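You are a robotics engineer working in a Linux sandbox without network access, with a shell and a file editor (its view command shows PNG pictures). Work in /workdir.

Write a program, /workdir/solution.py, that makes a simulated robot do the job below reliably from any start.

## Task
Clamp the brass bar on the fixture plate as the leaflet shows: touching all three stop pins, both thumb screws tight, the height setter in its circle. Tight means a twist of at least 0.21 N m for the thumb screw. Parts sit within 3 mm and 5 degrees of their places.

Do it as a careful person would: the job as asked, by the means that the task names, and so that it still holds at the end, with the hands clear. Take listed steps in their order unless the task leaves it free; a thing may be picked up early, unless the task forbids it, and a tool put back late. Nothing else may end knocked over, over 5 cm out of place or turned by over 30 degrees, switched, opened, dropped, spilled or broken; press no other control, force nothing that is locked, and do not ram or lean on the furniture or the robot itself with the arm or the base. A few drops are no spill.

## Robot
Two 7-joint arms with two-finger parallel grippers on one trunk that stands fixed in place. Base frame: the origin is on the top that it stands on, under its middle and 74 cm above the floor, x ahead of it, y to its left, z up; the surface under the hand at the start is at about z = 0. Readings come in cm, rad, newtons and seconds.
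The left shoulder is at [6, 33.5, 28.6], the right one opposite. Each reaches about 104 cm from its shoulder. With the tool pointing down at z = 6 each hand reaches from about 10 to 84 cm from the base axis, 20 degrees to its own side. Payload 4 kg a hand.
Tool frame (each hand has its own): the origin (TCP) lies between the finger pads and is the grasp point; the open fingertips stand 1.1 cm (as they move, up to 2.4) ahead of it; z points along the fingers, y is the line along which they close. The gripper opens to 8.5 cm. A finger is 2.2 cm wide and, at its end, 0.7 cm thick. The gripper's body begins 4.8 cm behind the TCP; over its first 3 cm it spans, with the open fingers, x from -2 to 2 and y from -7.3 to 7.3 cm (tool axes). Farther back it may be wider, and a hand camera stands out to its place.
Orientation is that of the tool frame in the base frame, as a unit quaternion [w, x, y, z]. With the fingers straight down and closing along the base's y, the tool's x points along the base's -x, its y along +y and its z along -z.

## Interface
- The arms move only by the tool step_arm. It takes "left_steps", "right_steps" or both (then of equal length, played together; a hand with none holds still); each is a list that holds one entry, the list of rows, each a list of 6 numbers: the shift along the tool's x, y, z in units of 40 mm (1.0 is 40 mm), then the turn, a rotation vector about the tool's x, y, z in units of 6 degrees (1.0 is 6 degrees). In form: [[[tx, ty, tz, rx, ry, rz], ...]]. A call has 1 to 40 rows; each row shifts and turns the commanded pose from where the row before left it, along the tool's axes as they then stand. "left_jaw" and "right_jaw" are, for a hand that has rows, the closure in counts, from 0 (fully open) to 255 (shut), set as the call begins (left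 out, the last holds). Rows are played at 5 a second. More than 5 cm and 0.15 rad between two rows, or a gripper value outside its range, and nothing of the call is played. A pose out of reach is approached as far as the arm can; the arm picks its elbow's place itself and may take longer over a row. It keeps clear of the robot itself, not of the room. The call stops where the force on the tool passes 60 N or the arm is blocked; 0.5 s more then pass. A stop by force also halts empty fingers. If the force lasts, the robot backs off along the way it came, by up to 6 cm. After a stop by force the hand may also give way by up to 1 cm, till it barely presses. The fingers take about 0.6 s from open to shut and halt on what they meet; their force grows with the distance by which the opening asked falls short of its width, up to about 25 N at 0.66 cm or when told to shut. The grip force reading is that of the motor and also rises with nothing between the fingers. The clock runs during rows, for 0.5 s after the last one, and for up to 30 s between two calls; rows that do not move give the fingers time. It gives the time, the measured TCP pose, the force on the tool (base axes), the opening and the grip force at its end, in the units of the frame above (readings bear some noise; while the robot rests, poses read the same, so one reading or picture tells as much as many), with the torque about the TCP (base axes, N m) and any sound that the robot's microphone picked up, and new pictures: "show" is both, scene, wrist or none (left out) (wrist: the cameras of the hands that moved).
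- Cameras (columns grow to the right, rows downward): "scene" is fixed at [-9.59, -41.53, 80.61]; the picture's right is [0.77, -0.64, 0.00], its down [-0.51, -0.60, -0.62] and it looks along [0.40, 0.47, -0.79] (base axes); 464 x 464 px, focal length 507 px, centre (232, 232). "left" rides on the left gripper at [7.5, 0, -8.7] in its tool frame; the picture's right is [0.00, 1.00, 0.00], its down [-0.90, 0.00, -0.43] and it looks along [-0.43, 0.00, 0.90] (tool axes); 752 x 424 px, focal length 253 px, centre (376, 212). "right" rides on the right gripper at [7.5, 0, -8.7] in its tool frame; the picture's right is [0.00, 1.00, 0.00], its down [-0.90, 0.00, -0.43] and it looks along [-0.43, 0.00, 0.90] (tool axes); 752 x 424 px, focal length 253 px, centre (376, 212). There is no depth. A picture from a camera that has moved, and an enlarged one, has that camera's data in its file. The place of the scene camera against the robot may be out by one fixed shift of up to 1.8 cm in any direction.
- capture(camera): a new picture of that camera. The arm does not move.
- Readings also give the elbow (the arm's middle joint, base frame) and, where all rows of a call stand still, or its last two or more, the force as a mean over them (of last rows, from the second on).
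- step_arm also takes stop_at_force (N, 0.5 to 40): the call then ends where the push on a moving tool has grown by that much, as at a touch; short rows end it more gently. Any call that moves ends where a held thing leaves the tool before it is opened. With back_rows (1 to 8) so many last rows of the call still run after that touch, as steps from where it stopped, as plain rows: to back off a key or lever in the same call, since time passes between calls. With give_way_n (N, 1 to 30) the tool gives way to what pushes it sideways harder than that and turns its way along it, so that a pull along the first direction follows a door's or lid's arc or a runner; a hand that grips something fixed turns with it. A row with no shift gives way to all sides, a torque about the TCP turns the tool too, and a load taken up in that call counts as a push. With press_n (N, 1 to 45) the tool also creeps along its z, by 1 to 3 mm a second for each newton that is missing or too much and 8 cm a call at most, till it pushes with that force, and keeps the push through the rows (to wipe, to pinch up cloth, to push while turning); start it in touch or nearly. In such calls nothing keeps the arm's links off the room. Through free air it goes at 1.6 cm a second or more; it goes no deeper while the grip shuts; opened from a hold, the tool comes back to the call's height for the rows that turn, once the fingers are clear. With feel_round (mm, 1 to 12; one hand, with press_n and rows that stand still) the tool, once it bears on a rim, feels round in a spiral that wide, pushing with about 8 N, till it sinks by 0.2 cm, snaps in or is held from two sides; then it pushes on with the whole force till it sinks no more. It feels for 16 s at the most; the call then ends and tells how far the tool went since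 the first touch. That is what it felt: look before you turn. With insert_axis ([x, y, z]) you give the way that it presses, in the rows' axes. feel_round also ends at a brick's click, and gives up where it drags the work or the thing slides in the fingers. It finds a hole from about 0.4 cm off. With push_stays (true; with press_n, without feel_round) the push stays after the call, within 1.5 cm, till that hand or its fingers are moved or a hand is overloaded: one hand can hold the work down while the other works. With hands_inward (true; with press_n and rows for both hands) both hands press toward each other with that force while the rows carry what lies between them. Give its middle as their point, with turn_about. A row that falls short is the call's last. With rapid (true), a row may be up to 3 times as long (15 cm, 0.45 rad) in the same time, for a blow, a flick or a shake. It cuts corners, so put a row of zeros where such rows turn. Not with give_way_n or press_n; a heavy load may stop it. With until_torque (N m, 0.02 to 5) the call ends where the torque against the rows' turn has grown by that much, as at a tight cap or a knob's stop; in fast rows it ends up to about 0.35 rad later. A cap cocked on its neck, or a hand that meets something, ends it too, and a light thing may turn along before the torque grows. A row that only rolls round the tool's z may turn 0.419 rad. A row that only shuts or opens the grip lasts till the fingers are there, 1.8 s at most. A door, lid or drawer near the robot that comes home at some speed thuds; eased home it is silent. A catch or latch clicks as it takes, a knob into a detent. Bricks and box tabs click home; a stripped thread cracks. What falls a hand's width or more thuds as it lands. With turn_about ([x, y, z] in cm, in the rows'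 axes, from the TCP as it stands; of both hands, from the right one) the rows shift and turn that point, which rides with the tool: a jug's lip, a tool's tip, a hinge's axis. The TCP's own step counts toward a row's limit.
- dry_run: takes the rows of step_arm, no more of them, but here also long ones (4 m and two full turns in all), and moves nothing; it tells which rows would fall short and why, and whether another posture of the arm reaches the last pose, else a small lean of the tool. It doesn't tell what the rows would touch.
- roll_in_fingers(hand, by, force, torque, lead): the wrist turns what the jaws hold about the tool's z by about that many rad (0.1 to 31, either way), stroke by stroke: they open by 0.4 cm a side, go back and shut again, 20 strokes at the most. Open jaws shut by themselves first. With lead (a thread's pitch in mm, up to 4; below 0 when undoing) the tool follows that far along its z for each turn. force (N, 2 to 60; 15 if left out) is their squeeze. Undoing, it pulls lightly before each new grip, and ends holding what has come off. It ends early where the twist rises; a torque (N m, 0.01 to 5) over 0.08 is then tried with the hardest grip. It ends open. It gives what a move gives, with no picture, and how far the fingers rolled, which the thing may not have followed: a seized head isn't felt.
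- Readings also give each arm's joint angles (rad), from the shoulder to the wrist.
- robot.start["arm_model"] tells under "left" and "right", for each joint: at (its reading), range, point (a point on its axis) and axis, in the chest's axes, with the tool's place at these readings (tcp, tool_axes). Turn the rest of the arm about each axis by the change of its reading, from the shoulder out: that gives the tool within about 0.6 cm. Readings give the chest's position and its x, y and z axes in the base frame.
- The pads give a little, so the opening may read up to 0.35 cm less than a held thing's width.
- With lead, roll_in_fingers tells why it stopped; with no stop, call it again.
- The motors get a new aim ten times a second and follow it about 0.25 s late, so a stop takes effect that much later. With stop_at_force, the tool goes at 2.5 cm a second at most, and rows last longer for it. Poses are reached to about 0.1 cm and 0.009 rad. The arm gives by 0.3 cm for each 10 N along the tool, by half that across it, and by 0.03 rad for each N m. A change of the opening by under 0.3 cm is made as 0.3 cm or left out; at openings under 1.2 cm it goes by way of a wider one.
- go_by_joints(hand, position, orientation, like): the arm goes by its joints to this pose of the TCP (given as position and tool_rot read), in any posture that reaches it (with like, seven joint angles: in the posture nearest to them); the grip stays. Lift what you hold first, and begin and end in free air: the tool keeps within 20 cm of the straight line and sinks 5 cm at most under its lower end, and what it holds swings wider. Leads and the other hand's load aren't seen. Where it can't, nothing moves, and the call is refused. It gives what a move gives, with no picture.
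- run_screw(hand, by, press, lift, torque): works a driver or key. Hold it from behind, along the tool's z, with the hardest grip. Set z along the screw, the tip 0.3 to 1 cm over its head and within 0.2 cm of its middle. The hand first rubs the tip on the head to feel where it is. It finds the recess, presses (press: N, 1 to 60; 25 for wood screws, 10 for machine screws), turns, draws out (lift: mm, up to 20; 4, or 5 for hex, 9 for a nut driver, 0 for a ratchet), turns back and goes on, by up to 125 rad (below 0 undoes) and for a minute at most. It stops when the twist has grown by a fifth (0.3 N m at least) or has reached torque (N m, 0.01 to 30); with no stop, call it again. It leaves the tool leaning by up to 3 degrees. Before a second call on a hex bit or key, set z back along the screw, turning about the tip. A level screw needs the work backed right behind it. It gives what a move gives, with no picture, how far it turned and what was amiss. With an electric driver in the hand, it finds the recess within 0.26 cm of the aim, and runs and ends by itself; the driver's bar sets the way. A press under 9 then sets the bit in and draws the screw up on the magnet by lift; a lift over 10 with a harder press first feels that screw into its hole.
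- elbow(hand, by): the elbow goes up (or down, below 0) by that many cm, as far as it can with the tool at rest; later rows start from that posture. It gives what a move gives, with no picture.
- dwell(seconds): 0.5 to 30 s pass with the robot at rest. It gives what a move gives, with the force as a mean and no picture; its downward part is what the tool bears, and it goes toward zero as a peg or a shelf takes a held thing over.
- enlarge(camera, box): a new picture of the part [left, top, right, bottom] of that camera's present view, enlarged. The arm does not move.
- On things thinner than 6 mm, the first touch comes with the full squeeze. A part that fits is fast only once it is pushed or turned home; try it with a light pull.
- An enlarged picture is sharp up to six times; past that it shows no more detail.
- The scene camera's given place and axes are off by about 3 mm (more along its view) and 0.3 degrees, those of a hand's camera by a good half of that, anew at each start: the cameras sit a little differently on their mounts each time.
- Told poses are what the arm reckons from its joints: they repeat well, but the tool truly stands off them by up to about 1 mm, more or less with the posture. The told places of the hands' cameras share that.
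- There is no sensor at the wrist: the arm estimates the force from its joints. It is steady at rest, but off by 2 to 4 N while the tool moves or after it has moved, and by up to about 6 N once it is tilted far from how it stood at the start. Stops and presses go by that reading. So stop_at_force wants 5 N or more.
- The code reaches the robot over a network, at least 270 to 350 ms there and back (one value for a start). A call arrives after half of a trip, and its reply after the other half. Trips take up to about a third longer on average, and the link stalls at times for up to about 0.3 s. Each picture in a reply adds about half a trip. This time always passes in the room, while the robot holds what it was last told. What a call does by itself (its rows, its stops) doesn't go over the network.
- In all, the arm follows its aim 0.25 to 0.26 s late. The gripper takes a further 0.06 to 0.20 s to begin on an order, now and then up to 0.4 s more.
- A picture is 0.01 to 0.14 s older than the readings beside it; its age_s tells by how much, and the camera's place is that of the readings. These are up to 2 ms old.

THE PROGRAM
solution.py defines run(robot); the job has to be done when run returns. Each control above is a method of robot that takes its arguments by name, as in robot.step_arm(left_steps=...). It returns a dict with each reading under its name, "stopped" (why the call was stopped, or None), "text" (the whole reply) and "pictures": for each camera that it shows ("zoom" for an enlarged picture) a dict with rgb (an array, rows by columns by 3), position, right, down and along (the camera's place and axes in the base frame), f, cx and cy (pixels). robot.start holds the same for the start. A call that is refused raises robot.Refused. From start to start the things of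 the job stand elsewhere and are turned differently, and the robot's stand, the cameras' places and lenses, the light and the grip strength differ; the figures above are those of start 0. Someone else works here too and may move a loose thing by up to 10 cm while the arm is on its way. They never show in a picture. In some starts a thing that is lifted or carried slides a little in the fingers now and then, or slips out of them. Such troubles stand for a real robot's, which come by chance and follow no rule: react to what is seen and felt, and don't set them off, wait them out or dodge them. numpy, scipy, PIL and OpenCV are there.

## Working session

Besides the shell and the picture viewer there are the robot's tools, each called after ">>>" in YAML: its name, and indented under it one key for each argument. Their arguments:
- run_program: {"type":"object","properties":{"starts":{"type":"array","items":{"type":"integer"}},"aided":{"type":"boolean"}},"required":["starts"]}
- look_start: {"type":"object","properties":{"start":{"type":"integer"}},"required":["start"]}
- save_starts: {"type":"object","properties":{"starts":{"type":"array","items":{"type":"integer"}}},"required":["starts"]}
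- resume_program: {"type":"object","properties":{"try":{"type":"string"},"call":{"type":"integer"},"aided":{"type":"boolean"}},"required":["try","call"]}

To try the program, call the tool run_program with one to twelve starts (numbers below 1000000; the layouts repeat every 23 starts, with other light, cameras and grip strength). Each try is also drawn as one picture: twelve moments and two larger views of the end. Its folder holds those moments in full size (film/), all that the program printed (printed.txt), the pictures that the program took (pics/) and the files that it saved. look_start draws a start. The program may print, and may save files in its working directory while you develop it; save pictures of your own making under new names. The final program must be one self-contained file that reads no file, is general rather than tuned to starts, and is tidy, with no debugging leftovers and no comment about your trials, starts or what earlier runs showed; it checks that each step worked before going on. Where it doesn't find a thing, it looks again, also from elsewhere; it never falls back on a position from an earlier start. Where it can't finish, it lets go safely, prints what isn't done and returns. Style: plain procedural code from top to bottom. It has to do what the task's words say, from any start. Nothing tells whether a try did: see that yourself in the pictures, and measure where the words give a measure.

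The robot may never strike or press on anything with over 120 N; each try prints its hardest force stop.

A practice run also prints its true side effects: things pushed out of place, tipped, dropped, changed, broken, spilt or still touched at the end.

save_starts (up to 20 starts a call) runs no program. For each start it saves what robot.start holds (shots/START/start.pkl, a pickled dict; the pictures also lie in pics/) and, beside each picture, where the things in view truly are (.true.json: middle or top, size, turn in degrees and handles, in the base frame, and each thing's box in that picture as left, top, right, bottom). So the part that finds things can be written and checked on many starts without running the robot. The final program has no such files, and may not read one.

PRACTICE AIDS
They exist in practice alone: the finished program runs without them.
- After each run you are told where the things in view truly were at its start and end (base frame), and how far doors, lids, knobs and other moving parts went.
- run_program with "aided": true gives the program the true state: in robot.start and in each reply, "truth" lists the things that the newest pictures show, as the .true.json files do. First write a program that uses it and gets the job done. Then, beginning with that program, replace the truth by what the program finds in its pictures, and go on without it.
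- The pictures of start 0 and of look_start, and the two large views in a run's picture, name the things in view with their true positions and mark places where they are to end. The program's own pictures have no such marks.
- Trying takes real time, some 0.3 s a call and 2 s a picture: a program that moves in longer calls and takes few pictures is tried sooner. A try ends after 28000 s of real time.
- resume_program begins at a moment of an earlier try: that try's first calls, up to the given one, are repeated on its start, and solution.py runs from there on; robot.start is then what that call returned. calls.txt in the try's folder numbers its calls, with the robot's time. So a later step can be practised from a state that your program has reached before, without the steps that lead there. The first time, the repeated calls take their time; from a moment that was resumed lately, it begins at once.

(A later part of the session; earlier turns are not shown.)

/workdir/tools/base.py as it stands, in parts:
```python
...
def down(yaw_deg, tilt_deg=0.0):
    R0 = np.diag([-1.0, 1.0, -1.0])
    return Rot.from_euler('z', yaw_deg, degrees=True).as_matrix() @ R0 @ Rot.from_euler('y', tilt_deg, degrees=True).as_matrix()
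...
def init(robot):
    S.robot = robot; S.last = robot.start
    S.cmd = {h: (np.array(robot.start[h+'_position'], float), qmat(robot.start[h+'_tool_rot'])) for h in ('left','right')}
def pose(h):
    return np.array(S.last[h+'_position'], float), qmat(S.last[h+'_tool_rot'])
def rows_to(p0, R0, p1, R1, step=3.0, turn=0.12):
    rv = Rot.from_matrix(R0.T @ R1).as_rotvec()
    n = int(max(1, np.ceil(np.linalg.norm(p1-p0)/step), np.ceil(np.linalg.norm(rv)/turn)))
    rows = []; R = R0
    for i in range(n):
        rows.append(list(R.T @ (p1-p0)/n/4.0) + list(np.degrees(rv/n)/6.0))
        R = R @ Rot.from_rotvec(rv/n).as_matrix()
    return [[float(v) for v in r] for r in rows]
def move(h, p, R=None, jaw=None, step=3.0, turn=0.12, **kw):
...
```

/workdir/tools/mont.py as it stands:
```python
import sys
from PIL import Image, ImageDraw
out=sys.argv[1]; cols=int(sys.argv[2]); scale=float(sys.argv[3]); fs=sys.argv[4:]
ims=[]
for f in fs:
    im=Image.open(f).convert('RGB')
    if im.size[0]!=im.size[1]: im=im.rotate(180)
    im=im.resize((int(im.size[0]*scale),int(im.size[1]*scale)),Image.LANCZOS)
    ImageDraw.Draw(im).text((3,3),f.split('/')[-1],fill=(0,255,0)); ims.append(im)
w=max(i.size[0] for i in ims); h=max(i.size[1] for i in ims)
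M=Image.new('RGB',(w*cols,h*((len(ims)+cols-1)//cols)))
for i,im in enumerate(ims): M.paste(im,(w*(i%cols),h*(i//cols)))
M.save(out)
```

View /workdir/view/a.png

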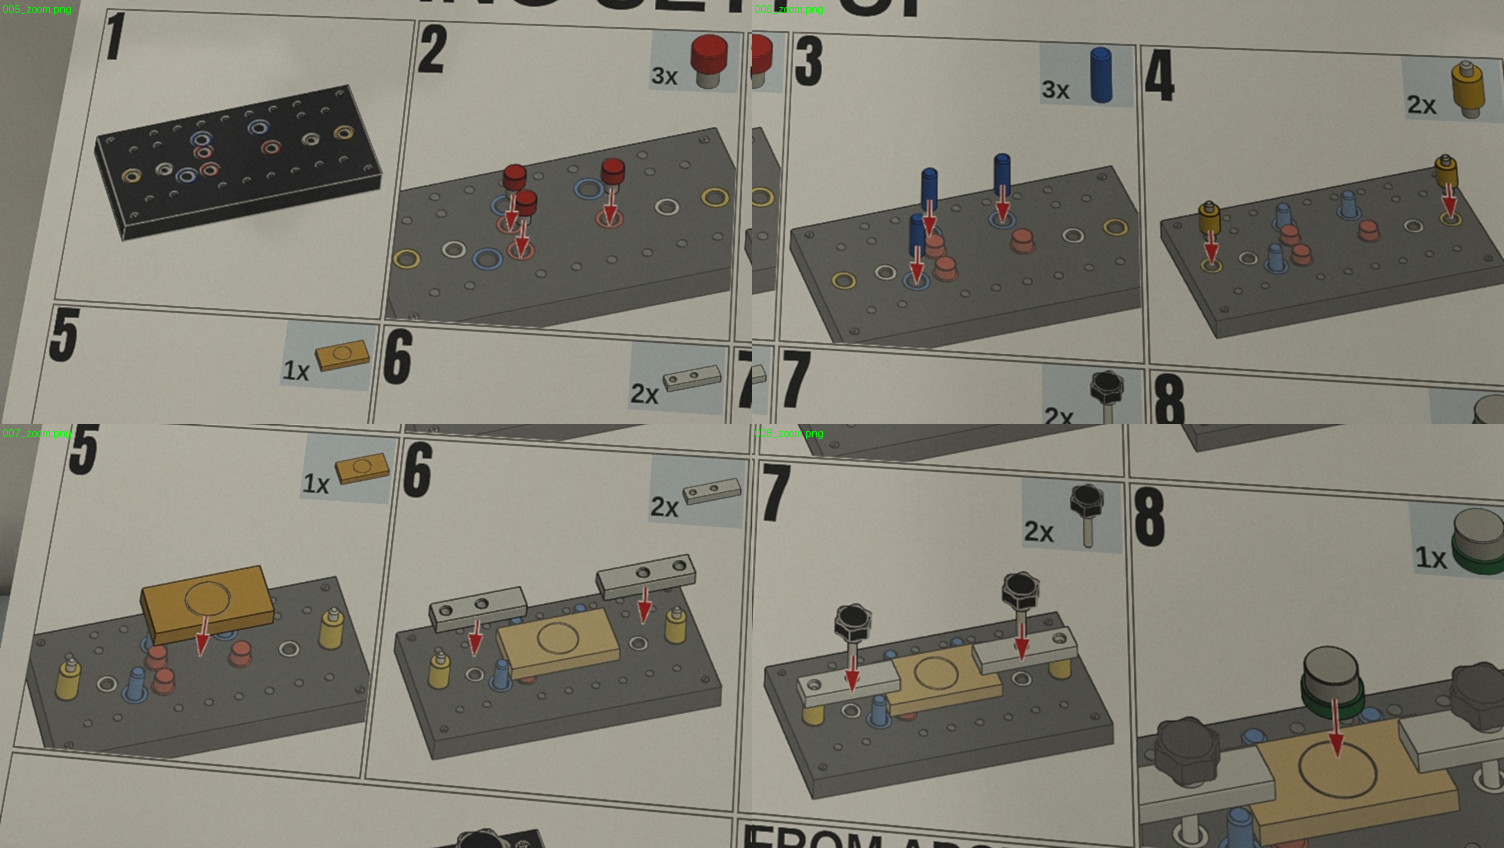

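View /workdir/view/b.png

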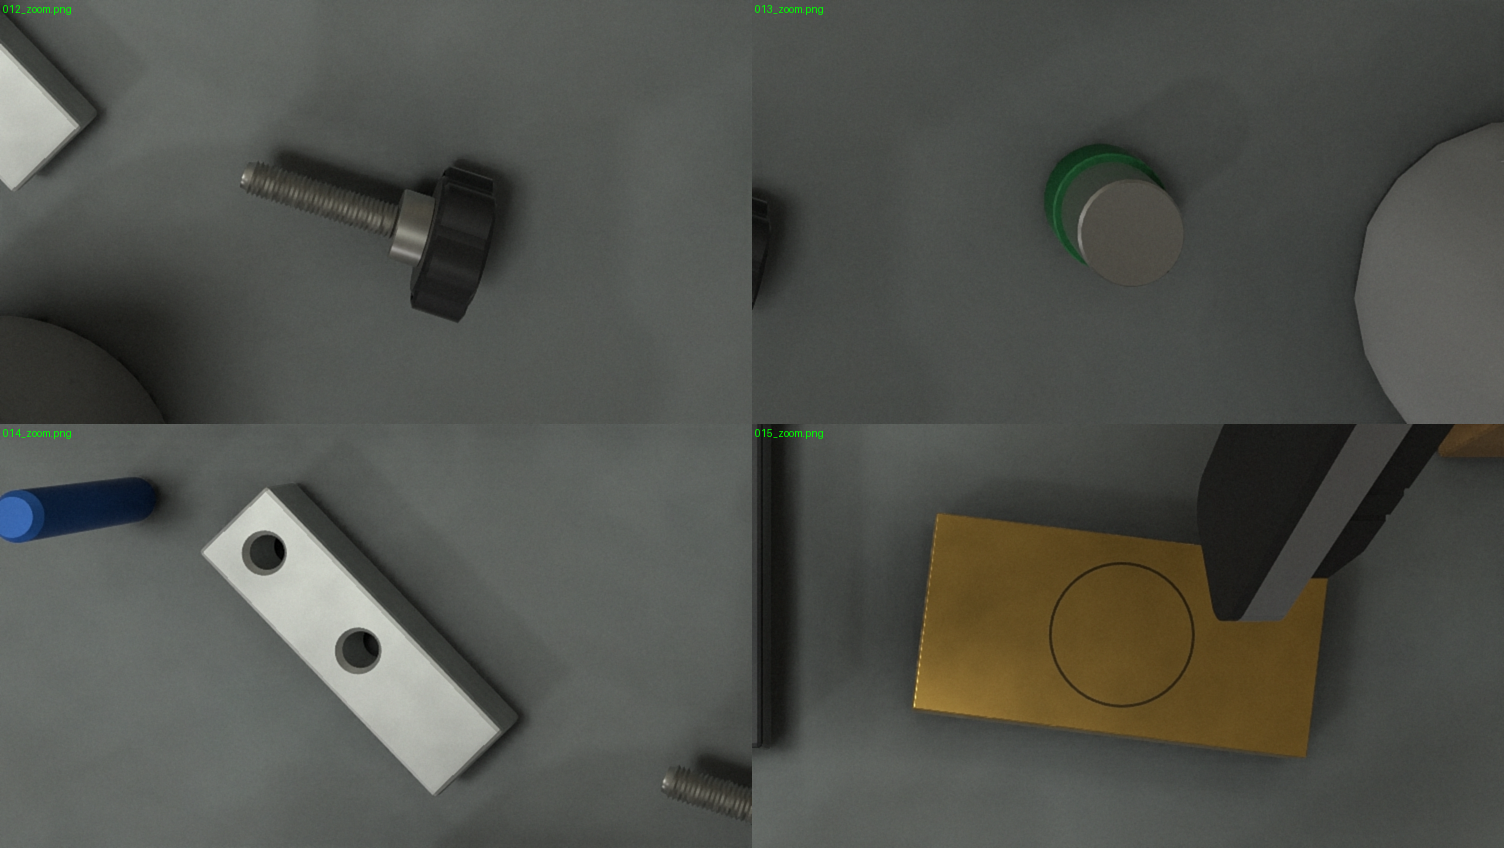

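```bash
cd /workdir; python3 -c "
from PIL import Image
L=[12,13,14,15,16,17,18,19,20,21,22,23]
for k in range(2):
    M=Image.new('RGB',(464*3*1,464*2))
    for i in range(6):
        M.paste(Image.open(f'shots/{L[k*6+i]}/pics/000_scene.png'),(464*(i%3),464*(i//3)))
    M.save(f'view/m{k}.png')
import json,pickle,numpy as np
import matplotlib
"
python3 - <<'E'
import json,pickle,numpy as np
for s in range(23):
    d=pickle.load(open(f'/workdir/shots/{s}/start.pkl','rb'))
    seen={}
    for c in ['scene','left','right']:
        for t in json.load(open(f'/workdir/shots/{s}/pics/000_{c}.true.json'))['things']:
            seen[(t['name'],tuple(t['centre']))]=t
    lf=[t for t in seen.values() if 'leaflet' in t['name']][0]
    n=[t for t in seen.values() if t['name'] not in('speed knob','clamping leaflet')]
    print(s,len(n),'leaf',lf['centre'][:2],lf['yaw'],'L',d['left_position'],'R',d['right_position'],'cam',d['pictures']['scene']['position'],d['pictures']['scene']['f'],d['pictures']['left']['f'],d['pictures']['right']['f'], set(t['name'] for t in seen.values())-{'rest button','stop pin','heel post','brass bar','clamp strap','thumb screw','height setter','clamping leaflet'})
E
```

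```text
0 14 leaf [55.9, 6.6] -96.0 L [41.58, 19.81, 31.89] R [42.61, -17.37, 30.31] cam [ -9.59 -41.53  80.61] 507.1 252.9 252.9 set()
1 14 leaf [61.5, 1.3] -92.0 L [46.82, 27.61, 28.0] R [44.79, -10.55, 26.48] cam [-11.13 -28.29 104.19] 415.6 252.9 252.9 {'speed knob'}
2 13 leaf [58.5, 10.0] -90.0 L [44.11, 12.86, 28.55] R [48.53, -24.47, 30.91] cam [-33.17 110.5  122.89] 637.4 252.9 252.9 set()
3 14 leaf [59.2, 11.7] -90.0 L [43.85, 47.76, 30.18] R [37.58, 1.61, 32.31] cam [-23.95 -38.8   78.82] 534.7 252.9 252.9 {'speed knob'}
4 13 leaf [59.6, -4.6] -91.0 L [48.09, 25.26, 29.55] R [43.31, -15.48, 30.93] cam [-9.81 44.85 95.22] 459.6 252.9 252.9 {'speed knob'}
5 14 leaf [59.0, 11.7] -88.0 L [44.72, 30.96, 26.4] R [44.78, -10.36, 25.91] cam [-25.83  52.46  77.32] 466.1 252.9 252.9 set()
6 14 leaf [56.1, -6.5] -92.0 L [50.06, 21.16, 28.53] R [41.64, -19.65, 34.65] cam [  1.88  10.66 106.24] 442.3 252.9 252.9 set()
7 14 leaf [61.5, -10.2] -86.0 L [45.33, 7.89, 30.28] R [36.79, -27.64, 34.76] cam [-37.12  34.77  77.49] 421.3 252.9 252.9 set()
8 14 leaf [62.2, -16.3] -91.0 L [44.67, 10.9, 29.79] R [46.89, -41.54, 25.59] cam [-31.65  38.72  81.97] 477.1 252.9 252.9 set()
9 13 leaf [52.0, -9.5] -93.0 L [44.28, 12.39, 33.7] R [47.71, -26.07, 34.19] cam [-20.11  29.88  86.19] 447.8 252.9 252.9 set()
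10 14 leaf [56.7, 11.7] -91.0 L [39.48, 23.56, 29.36] R [36.89, -7.31, 33.59] cam [-21.67 -40.36  89.63] 580.0 252.9 252.9 set()
11 14 leaf [56.8, -8.7] -88.0 L [44.05, 13.2, 24.85] R [52.63, -42.24, 29.18] cam [-27.71  51.09 120.51] 619.6 252.9 252.9 set()
12 14 leaf [62.0, 17.6] -92.0 L [50.87, 50.44, 31.51] R [37.6, 0.53, 34.99] cam [10.52 89.88 68.06] 387.9 252.9 252.9 {'fan', 'speed knob'}
13 12 leaf [57.7, -6.9] -89.0 L [45.85, 3.9, 25.48] R [42.88, -45.72, 30.82] cam [ 6.86 75.32 40.49] 566.9 252.9 252.9 set()
14 13 leaf [58.7, -25.4] -90.0 L [37.56, -1.82, 26.5] R [41.33, -45.65, 32.61] cam [-20.94  30.26  67.35] 507.5 252.9 252.9 set()
15 14 leaf [61.4, -18.0] -90.0 L [37.45, 3.75, 27.46] R [36.69, -27.8, 32.73] cam [-10.32 -27.71 135.1 ] 569.5 252.9 252.9 set()
16 14 leaf [59.7, 5.8] -89.0 L [45.25, 8.3, 33.39] R [46.38, -28.35, 25.26] cam [-41.62  74.8  154.36] 637.4 252.9 252.9 set()
17 14 leaf [54.9, 16.9] -89.0 L [40.18, 22.36, 33.1] R [37.34, -5.05, 29.61] cam [-26.93  83.26  71.17] 478.3 252.9 252.9 set()
18 14 leaf [56.5, -5.0] -86.0 L [36.48, 9.24, 34.96] R [45.3, -30.05, 24.12] cam [-10.57  35.38  92.49] 563.3 252.9 252.9 set()
19 12 leaf [55.8, -2.4] -97.0 L [45.63, 6.25, 25.16] R [51.82, -34.26, 25.35] cam [-48.72  98.58 133.66] 637.4 252.9 252.9 set()
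20 13 leaf [61.8, 5.6] -88.0 L [46.88, 43.14, 32.43] R [37.3, -5.11, 28.99] cam [-12.3   17.52 104.68] 530.1 252.9 252.9 {'speed knob'}
21 14 leaf [62.9, 12.7] -89.0 L [47.31, 41.2, 34.9] R [37.21, -5.75, 34.71] cam [ 7.89 70.8  81.26] 470.8 252.9 252.9 {'speed knob'}
22 14 leaf [60.6, -10.1] -94.0 L [45.78, 4.21, 25.08] R [43.08, -33.17, 29.6] cam [ 9.92 13.06 98.67] 438.7 252.9 252.9 set()Traceback (most recent call last):
  File "<string>", line 10, in <module>
    import matplotlib
ModuleNotFoundError: No module named 'matplotlib'
```

View /workdir/view/m0.png

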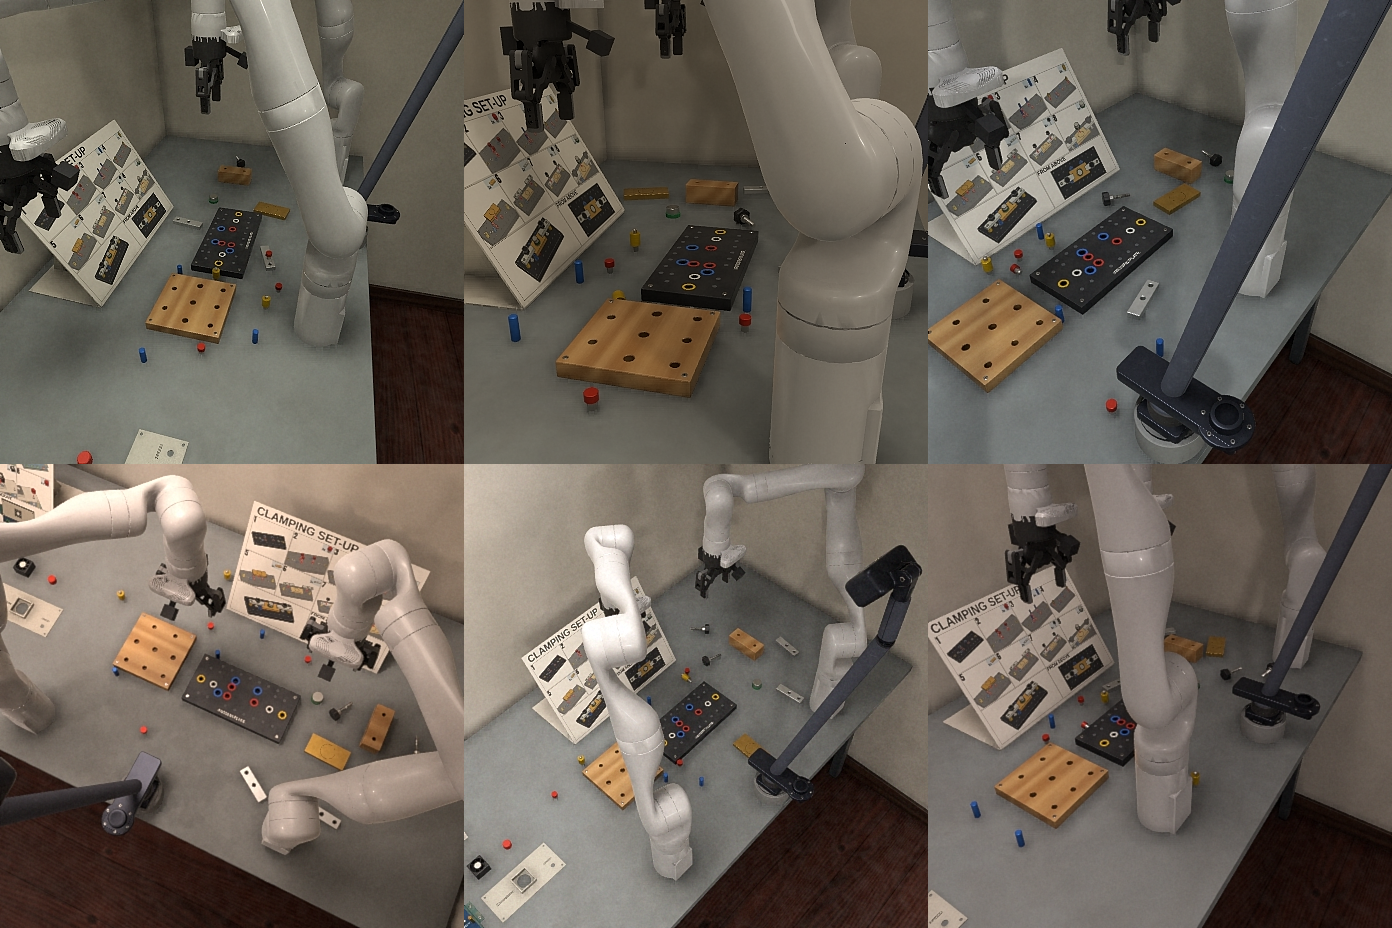

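View /workdir/view/m1.png

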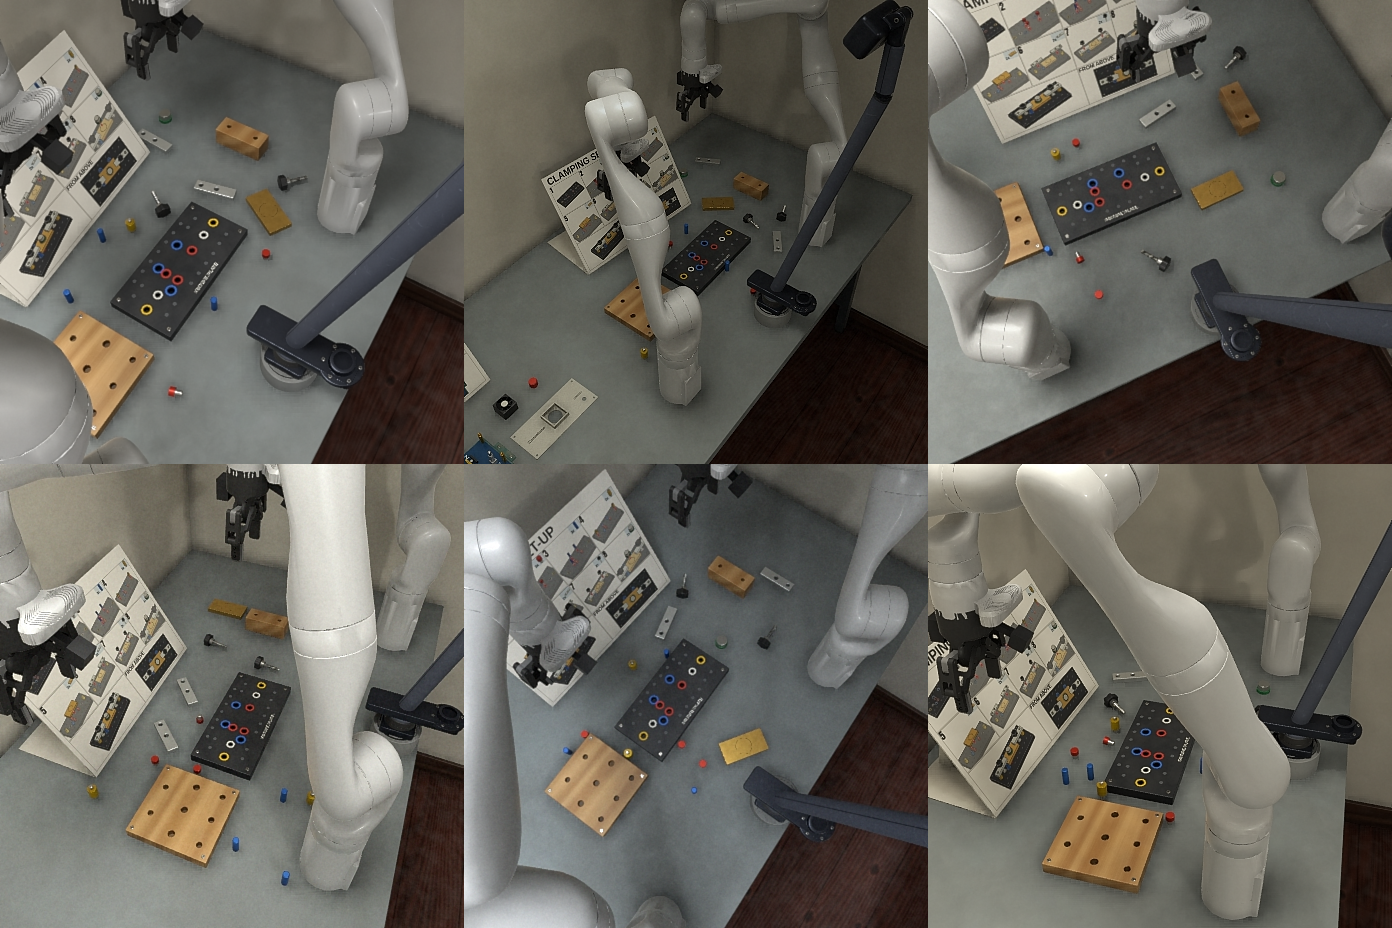

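```bash
cd /workdir; df -h . | tail -1
cat > exp1.py <<'E'
def run(robot):
    init(robot)
    log = []
    def go(h, p, yaw0, yaw1, tilt=0, pic=True):
        p0, R0 = pose(h)
        n = int(abs(yaw1-yaw0)//120)+1
        for i in range(1, n+1):
            kw = {'show':'wrist'} if (i==n and pic) else {}
            r = move(h, p0+(np.array(p)-p0)*i/n, down(yaw0+(yaw1-yaw0)*i/n, tilt*i/n), step=4.5, turn=0.14, **kw)
            log.append((h, r))
        print(h, p, yaw1, r['time_s'], r[h+'_position'], r[h+'_joint angles'], round(time.time()-t0,1))
    t0 = time.time()
    for h, s in (('left', 1), ('right', -1)):
        go(h, [38, 30*s, 32], 0, 0*s)
    for h, s in (('left', 1), ('right', -1)):
        go(h, [40, 8*s, 32], 0, 0*s)
        go(h, [24, 10*s, 32], 0, 90*s)
        go(h, [20, 12*s, 32], 90*s, 180*s)
        go(h, [36, 42*s, 32], 180*s, 90*s)
        go(h, [20, 52*s, 32], 90*s, 180*s)
        go(h, [32, 42*s, 32], 180*s, 150*s, pic=False)
    pickle.dump((robot.start, log), open('log.pkl', 'wb'))
    p, R = pose('right')
    for tgt in ([8,-22,3],[12,-33,3],[30,-10,3],[30,40,3],[6,0,3]):
        r = robot.dry_run(right_steps=[rows_to(p, R, np.array(tgt, float), R)])
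        print(tgt, {k:v for k,v in r.items()})
E
cat tools/base.py exp1.py > solution.py
```

```text
/dev/vda        252G  1.5G   80G   2% /
```

>>> run_program:
  starts: [9]
  aided: true

```text
start 9: the program ran to its end; ended at 46 s after 19 calls; force stops 0; side effects: none; picture: runs/006_start9/film.png
truly, at the start (base frame, cm): rest button middle [27.5, 5.3, 1.1], turned -118.0 degrees; stop pin middle [41.6, 15.3, 1.8], turned 89.0 degrees; rest button middle [37.5, -10.0, 1.1], turned -62.0 degrees; stop pin middle [34.0, 1.9, 1.8], turned -130.0 degrees; rest button middle [31.4, -18.8, 1.1], turned 168.0 degrees; stop pin middle [9.2, -19.2, 1.8], turned 48.0 degrees; brass bar middle [17.7, -30.8, 0.6], turned -172.0 degrees; heel post middle [24.2, -14.0, 2.9], turned 40.0 degrees; clamp strap middle [-4.4, -42.6, 0.6], turned -86.0 degrees; heel post middle [23.0, 24.7, 2.1], turned -123.0 degrees; clamp strap middle [34.9, -24.5, 0.6], turned -19.0 degrees; height setter middle [33.5, -50.6, 1.0], turned 30.0 degrees; thumb screw middle [8.6, -13.6, 1.6], turned 5.0 degrees; clamping leaflet middle [52.0, -9.5, 13.3], turned -93.0 degrees
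truly, at the end (base frame, cm): rest button middle [27.5, 5.3, 1.1], turned -118.0 degrees; stop pin middle [41.6, 15.3, 1.8], turned 89.0 degrees; rest button middle [37.5, -10.0, 1.1], turned -62.0 degrees; stop pin middle [34.0, 1.9, 1.8], turned -130.0 degrees; rest button middle [31.4, -18.8, 1.1], turned 168.0 degrees; stop pin middle [9.2, -19.2, 1.8], turned 48.0 degrees; brass bar middle [17.7, -30.8, 0.6], turned -172.0 degrees; heel post middle [24.2, -14.0, 2.9], turned 40.0 degrees; clamp strap middle [-4.4, -42.6, 0.6], turned -86.0 degrees; heel post middle [23.0, 24.7, 2.1], turned -123.0 degrees; clamp strap middle [34.9, -24.5, 0.6], turned -19.0 degrees; height setter middle [33.5, -50.6, 1.0], turned 30.0 degrees; thumb screw middle [8.6, -13.6, 1.6], turned 5.0 degrees; thumb screw middle [21.7, -53.6, 1.6], turned -46.0 degrees; speed knob middle [29.5, 48.5, 0.9], turned -90.0 degrees; fan middle [29.5, 57.0, 1.4], turned -90.0 degrees
z': [0.0, 2.8]}], 'pictures': {}}
[6, 0, 3] {'stopped': None, 'text': "right hand would fall short: row 19, 20 (row 19: the arm would meet the robot's body; short by 2.9 cm and 0.0 rad; no clear posture reaches the last pose from here)", 'right hand would fall short': "row 19, 20 (row 19: the arm would meet the robot's body; short by 2.9 cm and 0.0 rad; no clear posture reaches the last pose from here)", 'truth': [{'name': 'rest button', 'centre': [27.5, 5.3, 1.1], 'size': [1.6, 1.6, 2.2], 'yaw': -118.0, 'tilt': 0, 'foot_top_z': [0.0, 2.2]}, {'name': 'stop pin', 'centre': [41.6, 15.3, 1.8], 'size': [1.2, 1.2, 3.6], 'yaw': 89.0, 'tilt': 0, 'foot_top_z': [0.0, 3.6]}, {'name': 'rest button', 'centre': [37.5, -10.0, 1.1], 'size': [1.6, 1.6, 2.2], 'yaw': -62.0, 'tilt': 0, 'foot_top_z': [0.0, 2.2]}, {'name': 'stop pin',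 'centre': [34.0, 1.9, 1.8], 'size': [1.2, 1.2, 3.6], 'yaw': -130.0, 'tilt': 0, 'foot_top_z': [0.0, 3.6]}, {'name': 'rest button', 'centre': [31.4, -18.8, 1.1], 'size': [1.6, 1.6, 2.2], 'yaw': 168.0, 'tilt': 0, 'foot_top_z': [0.0, 2.2]}, {'name': 'stop pin', 'centre': [9.2, -19.2, 1.8], 'size': [1.2, 1.2, 3.6], 'yaw': 48.0, 'tilt': 0, 'foot_top_z': [0.0, 3.6]}, {'name': 'brass bar', 'centre': [17.7, -30.8, 0.6], 'size': [10.0, 5.0, 1.2], 'yaw': -172.0, 'tilt': 0, 'foot_top_z': [0.0, 1.2]}, {'name': 'heel post', 'centre': [24.2, -14.0, 2.9], 'size': [1.8, 1.8, 4.2], 'yaw': 40.0, 'tilt': 0, 'foot_top_z': [0.8, 5.0]}, {'name': 'clamp strap', 'centre': [-4.4, -42.6, 0.6], 'size': [8.6, 2.4, 1.2], 'yaw': -86.0, 'tilt': 0, 'foot_top_z': [0.0, 1.2]}, {'name': 'heel post', 'centre': [23.0, 24.7, 2.1], 'size': [1.8, 1.8, 4.2], 'yaw': -123.0, 'tilt': 0, 'foot_top_z': [0.0, 4.2]}, {'name': 'clamp strap', 'centre': [34.9, -24.5, 0.6], 'size': [8.6, 2.4, 1.2], 'yaw': -19.0, 'tilt': 0, 'foot_top_z': [0.0, 1.2]}, {'name': 'height setter', 'centre': [33.5, -50.6, 1.0], 'size': [3.0, 3.0, 2.0], 'yaw': 30.0, 'tilt': 0, 'foot_top_z': [0.0, 2.0]}, {'name': 'thumb screw', 'centre': [8.6, -13.6, 1.6], 'size': [3.1, 3.1, 6.1], 'yaw': 5.0, 'tilt': 90, 'foot_top_z': [0.0, 3.1]}, {'name': 'thumb screw', 'centre': [21.7, -53.6, 1.6], 'size': [3.1, 3.1, 6.1], 'yaw': -46.0, 'tilt': 90, 'foot_top_z': [0.0, 3.1]}, {'name': 'speed knob', 'centre': [29.5, 48.5, 0.9], 'size': [2.0, 2.0, 1.8], 'yaw': -90.0, 'tilt': 0, 'foot_top_z': [0.0, 1.8]}, {'name': 'fan', 'centre': [29.5, 57.0, 1.4], 'size': [4.0, 4.0, 2.8], 'yaw': -90.0, 'tilt': 0, 'foot_top_z': [0.0, 2.8]}], 'pictures': {}}
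```

```bash
cd /workdir; cat runs/*_start9/printed.txt | cut -c1-900
```

```text
left [38, 30, 32] 0 2.5 [38.04, 29.96, 31.95] [-0.321, 0.059, -0.435, 1.765, 0.026, 1.325, 3.021] 3.2
right [38, -30, 32] 0 4.1 [38.01, -29.97, 31.95] [-1.098, 0.347, -1.548, 1.756, 0.356, 1.386, 2.625] 5.2
left [40, 8, 32] 0 6.9 [39.95, 8.19, 32.04] [0.185, 0.333, -0.623, 1.48, 0.195, 1.395, 2.325] 8.4
left [24, 10, 32] 90 11.0 [23.99, 9.9, 31.96] [0.349, -0.021, -0.541, 1.836, -0.007, 1.318, 0.682] 12.5
left [20, 12, 32] 180 14.5 [19.94, 12.0, 32.04] [0.244, -0.145, -0.614, 1.918, -0.087, 1.342, -0.836] 15.4
left [36, 42, 32] 90 18.2 [36.1, 42.01, 31.91] [1.527, -0.435, 1.363, 1.82, 0.429, 1.438, 1.326] 20.0
left [20, 52, 32] 180 21.6 [19.9, 51.92, 31.96] [0.459, -0.456, 0.913, 1.993, 0.354, 1.44, 0.353] 23.5
left [32, 42, 32] 150 24.2 [31.97, 42.04, 31.91] [0.815, -0.188, 0.981, 1.913, 0.164, 1.339, 0.648] 25.8
right [40, -8, 32] 0 26.8 [39.97, -8.11, 32.12] [-0.099, 0.499, -1.171, 1.47, 0.459, 1.473, 2.07] 28.8
right [24, -10, 32] -90 31.0 [24.01, -9.93, 31.97] [-0.087, -0.01, -0.967, 1.824, -0.007, 1.323, 0.702] 33.4
right [20, -12, 32] -180 34.4 [20.04, -12.05, 31.91] [-0.36, -0.271, -1.005, 1.915, -0.234, 1.379, -0.586] 37.0
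right [36, -42, 32] -90 38.1 [35.99, -42.04, 31.98] [-0.304, 0.024, -0.007, 1.794, 0.002, 1.328, 1.866] 41.5
right [20, -52, 32] -180 41.5 [19.9, -51.98, 32.0] [-0.641, -0.183, 0.248, 1.976, 0.044, 1.342, 0.871] 45.2
right [32, -42, 32] -150 44.0 [31.91, -42.01, 31.99] [-0.375, -0.072, -0.035, 1.887, 0.0, 1.326, 0.864] 47.5
[8, -22, 3] {'stopped': None, 'text': 'right hand would fall short: row 8, 9, 10, 11, 12, 13, 14, 15 (row 8: joint 4 at its end (1 is at the shoulder); short by 0.8 cm and 0.0 rad; no clear posture reaches the last pose from here; it does with the tool turned by [-0.454, -0.262, 0.0] rad about the base axes)', 'right hand would fall short': 'row 8, 9, 10, 11, 12, 13, 14, 15 (row 8: joint 4 at its end (1 is at the shoulder); short by 0.8 cm and 0.0 rad; no clear posture reaches the last pose from here; it does with the tool turned by [-0.454, -0.262, 0.0] rad about the base axes)', 'truth': [{'name': 'rest button', 'centre': [27.5, 5.3, 1.1], 'size': [1.6, 1.6, 2.2], 'yaw': -118.0, 'tilt': 0, 'foot_top_z': [0.0, 2.2]}, {'name': 'stop pin', 'centre': [41.6, 15.3, 1.8], 'size': [1.2, 1.2, 3.6], 'yaw': 89.0, 'tilt': 0, 'foot_top_z': [0.0, 3.6]}, {'name': 'rest button', 'centre': [37.5, -10.0
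[12, -33, 3] {'stopped': None, 'text': 'right hand would fall short: row 8, 9, 10, 11, 12, 13 (row 8: joint 4 at its end (1 is at the shoulder); short by 2.3 cm and 0.0 rad; no clear posture reaches the last pose from here)', 'right hand would fall short': 'row 8, 9, 10, 11, 12, 13 (row 8: joint 4 at its end (1 is at the shoulder); short by 2.3 cm and 0.0 rad; no clear posture reaches the last pose from here)', 'truth': [{'name': 'rest button', 'centre': [27.5, 5.3, 1.1], 'size': [1.6, 1.6, 2.2], 'yaw': -118.0, 'tilt': 0, 'foot_top_z': [0.0, 2.2]}, {'name': 'stop pin', 'centre': [41.6, 15.3, 1.8], 'size': [1.2, 1.2, 3.6], 'yaw': 89.0, 'tilt': 0, 'foot_top_z': [0.0, 3.6]}, {'name': 'rest button', 'centre': [37.5, -10.0, 1.1], 'size': [1.6, 1.6, 2.2], 'yaw': -62.0, 'tilt': 0, 'foot_top_z': [0.0, 2.2]}, {'name': 'stop pin', 'centre': [34.0, 1.9, 1.8], 'size': [1.2, 1.2, 3.6], 'yaw': -130.0,
[30, -10, 3] {'stopped': None, 'text': 'every row is in reach', 'every row is in reach': '', 'truth': [{'name': 'rest button', 'centre': [27.5, 5.3, 1.1], 'size': [1.6, 1.6, 2.2], 'yaw': -118.0, 'tilt': 0, 'foot_top_z': [0.0, 2.2]}, {'name': 'stop pin', 'centre': [41.6, 15.3, 1.8], 'size': [1.2, 1.2, 3.6], 'yaw': 89.0, 'tilt': 0, 'foot_top_z': [0.0, 3.6]}, {'name': 'rest button', 'centre': [37.5, -10.0, 1.1], 'size': [1.6, 1.6, 2.2], 'yaw': -62.0, 'tilt': 0, 'foot_top_z': [0.0, 2.2]}, {'name': 'stop pin', 'centre': [34.0, 1.9, 1.8], 'size': [1.2, 1.2, 3.6], 'yaw': -130.0, 'tilt': 0, 'foot_top_z': [0.0, 3.6]}, {'name': 'rest button', 'centre': [31.4, -18.8, 1.1], 'size': [1.6, 1.6, 2.2], 'yaw': 168.0, 'tilt': 0, 'foot_top_z': [0.0, 2.2]}, {'name': 'stop pin', 'centre': [9.2, -19.2, 1.8], 'size': [1.2, 1.2, 3.6], 'yaw': 48.0, 'tilt': 0, 'foot_top_z': [0.0, 3.6]}, {'name': 'brass bar', 'cen
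[30, 40, 3] {'stopped': None, 'text': 'right hand would fall short: row 27, 28, 29, 30 (row 27: the arm would meet the other arm; short by 1.0 cm and 0.0 rad; no clear posture reaches the last pose from here; it does with the tool turned by [0.454, 0.262, 0.0] rad about the base axes)', 'right hand would fall short': 'row 27, 28, 29, 30 (row 27: the arm would meet the other arm; short by 1.0 cm and 0.0 rad; no clear posture reaches the last pose from here; it does with the tool turned by [0.454, 0.262, 0.0] rad about the base axes)', 'truth': [{'name': 'rest button', 'centre': [27.5, 5.3, 1.1], 'size': [1.6, 1.6, 2.2], 'yaw': -118.0, 'tilt': 0, 'foot_top_z': [0.0, 2.2]}, {'name': 'stop pin', 'centre': [41.6, 15.3, 1.8], 'size': [1.2, 1.2, 3.6], 'yaw': 89.0, 'tilt': 0, 'foot_top_z': [0.0, 3.6]}, {'name': 'rest button', 'centre': [37.5, -10.0, 1.1], 'size': [1.6, 1.6, 2.2], 'yaw': -62.0, '
[6, 0, 3] {'stopped': None, 'text': "right hand would fall short: row 19, 20 (row 19: the arm would meet the robot's body; short by 2.9 cm and 0.0 rad; no clear posture reaches the last pose from here)", 'right hand would fall short': "row 19, 20 (row 19: the arm would meet the robot's body; short by 2.9 cm and 0.0 rad; no clear posture reaches the last pose from here)", 'truth': [{'name': 'rest button', 'centre': [27.5, 5.3, 1.1], 'size': [1.6, 1.6, 2.2], 'yaw': -118.0, 'tilt': 0, 'foot_top_z': [0.0, 2.2]}, {'name': 'stop pin', 'centre': [41.6, 15.3, 1.8], 'size': [1.2, 1.2, 3.6], 'yaw': 89.0, 'tilt': 0, 'foot_top_z': [0.0, 3.6]}, {'name': 'rest button', 'centre': [37.5, -10.0, 1.1], 'size': [1.6, 1.6, 2.2], 'yaw': -62.0, 'tilt': 0, 'foot_top_z': [0.0, 2.2]}, {'name': 'stop pin', 'centre': [34.0, 1.9, 1.8], 'size': [1.2, 1.2, 3.6], 'yaw': -130.0, 'tilt': 0, 'foot_top_z': [0.0, 3.6]}, {'
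```

```bash
cd /workdir; ls runs/006_start9/pics/*.png | tr '\n' ' '; z=($(ls runs/006_start9/pics/*.png | grep -v 000_)); python3 tools/mont.py view/a.png 3 0.7 ${z[@]}
```

```text
runs/006_start9/pics/000_left.png runs/006_start9/pics/000_right.png runs/006_start9/pics/000_scene.png runs/006_start9/pics/001_left.png runs/006_start9/pics/002_right.png runs/006_start9/pics/003_left.png runs/006_start9/pics/005_left.png runs/006_start9/pics/006_left.png runs/006_start9/pics/008_left.png runs/006_start9/pics/009_left.png runs/006_start9/pics/012_right.png runs/006_start9/pics/014_right.png runs/006_start9/pics/015_right.png runs/006_start9/pics/017_right.png runs/006_start9/pics/018_right.png 
```

View /workdir/view/a.png

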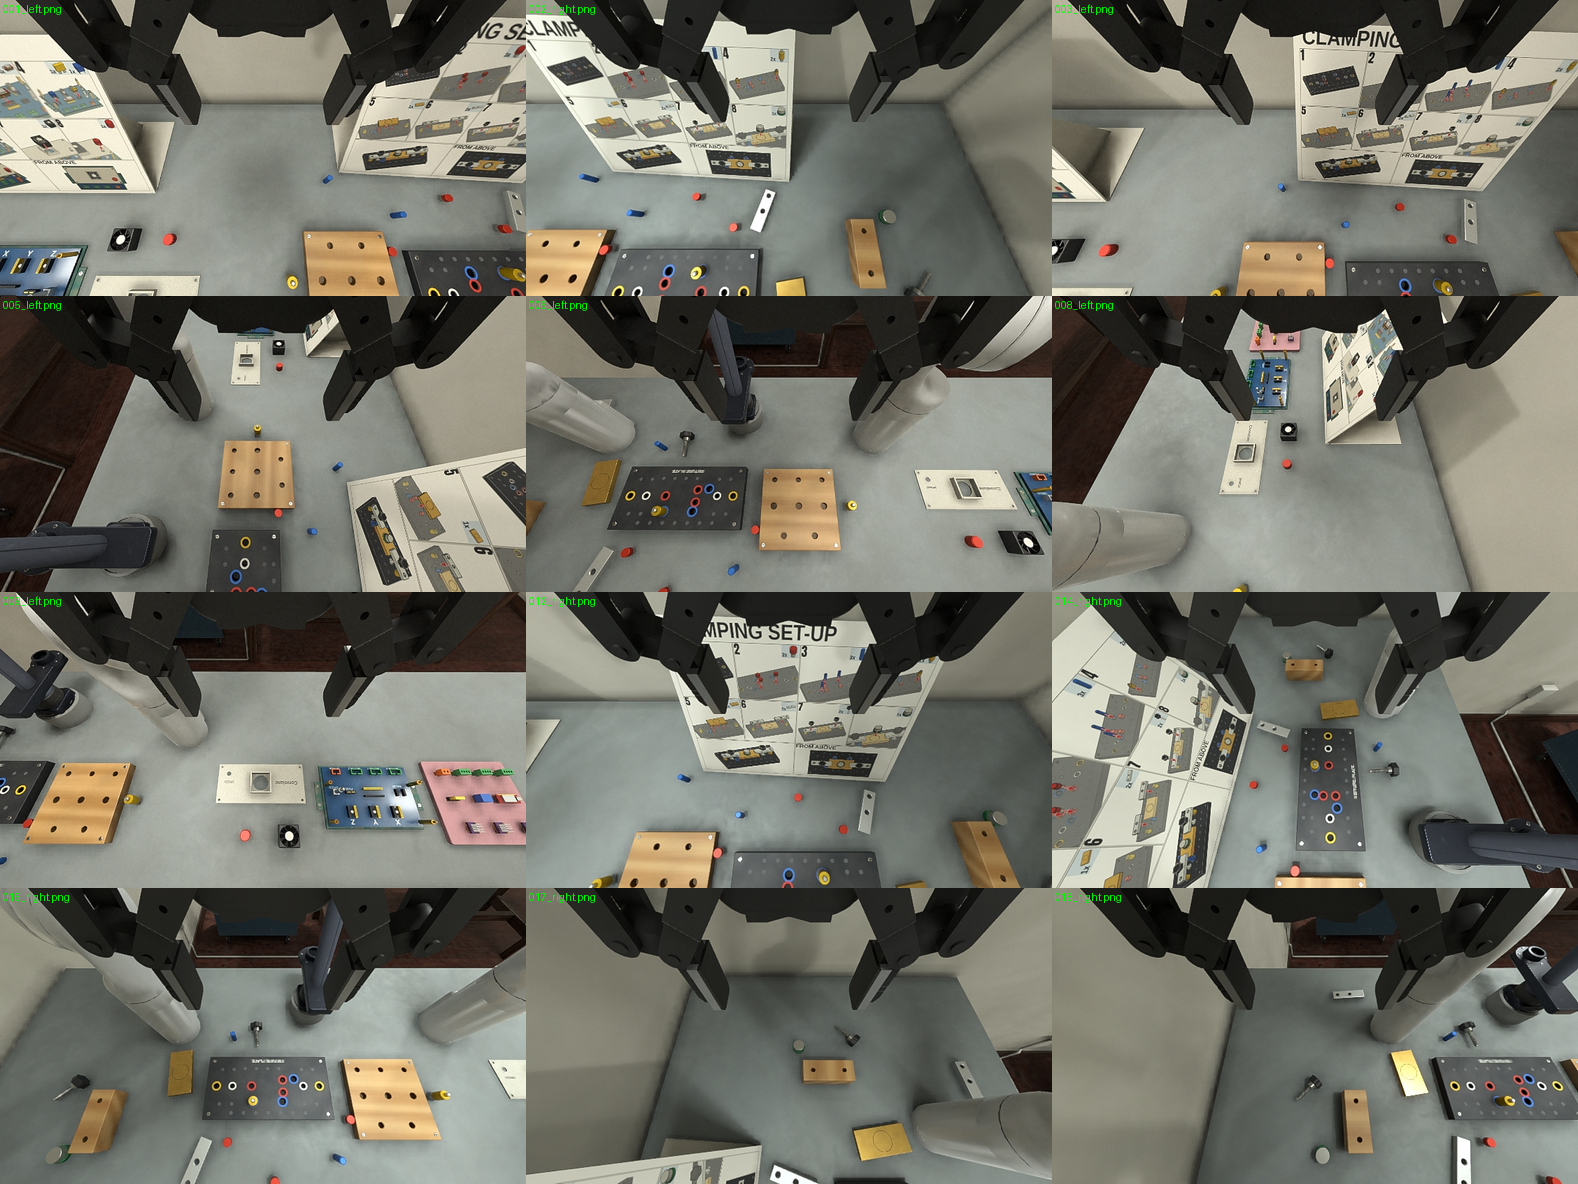

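```bash
cd /workdir; python3 - <<'E'
s=open('exp1.py').read()
s=s[:s.index("    p, R = pose('right')")]
s=s.replace("        print(h, p, yaw1","        0 and print(h, p, yaw1")
open('exp1.py','w').write(s)
E
cat tools/base.py exp1.py > solution.py
```

```text
(no output)
```

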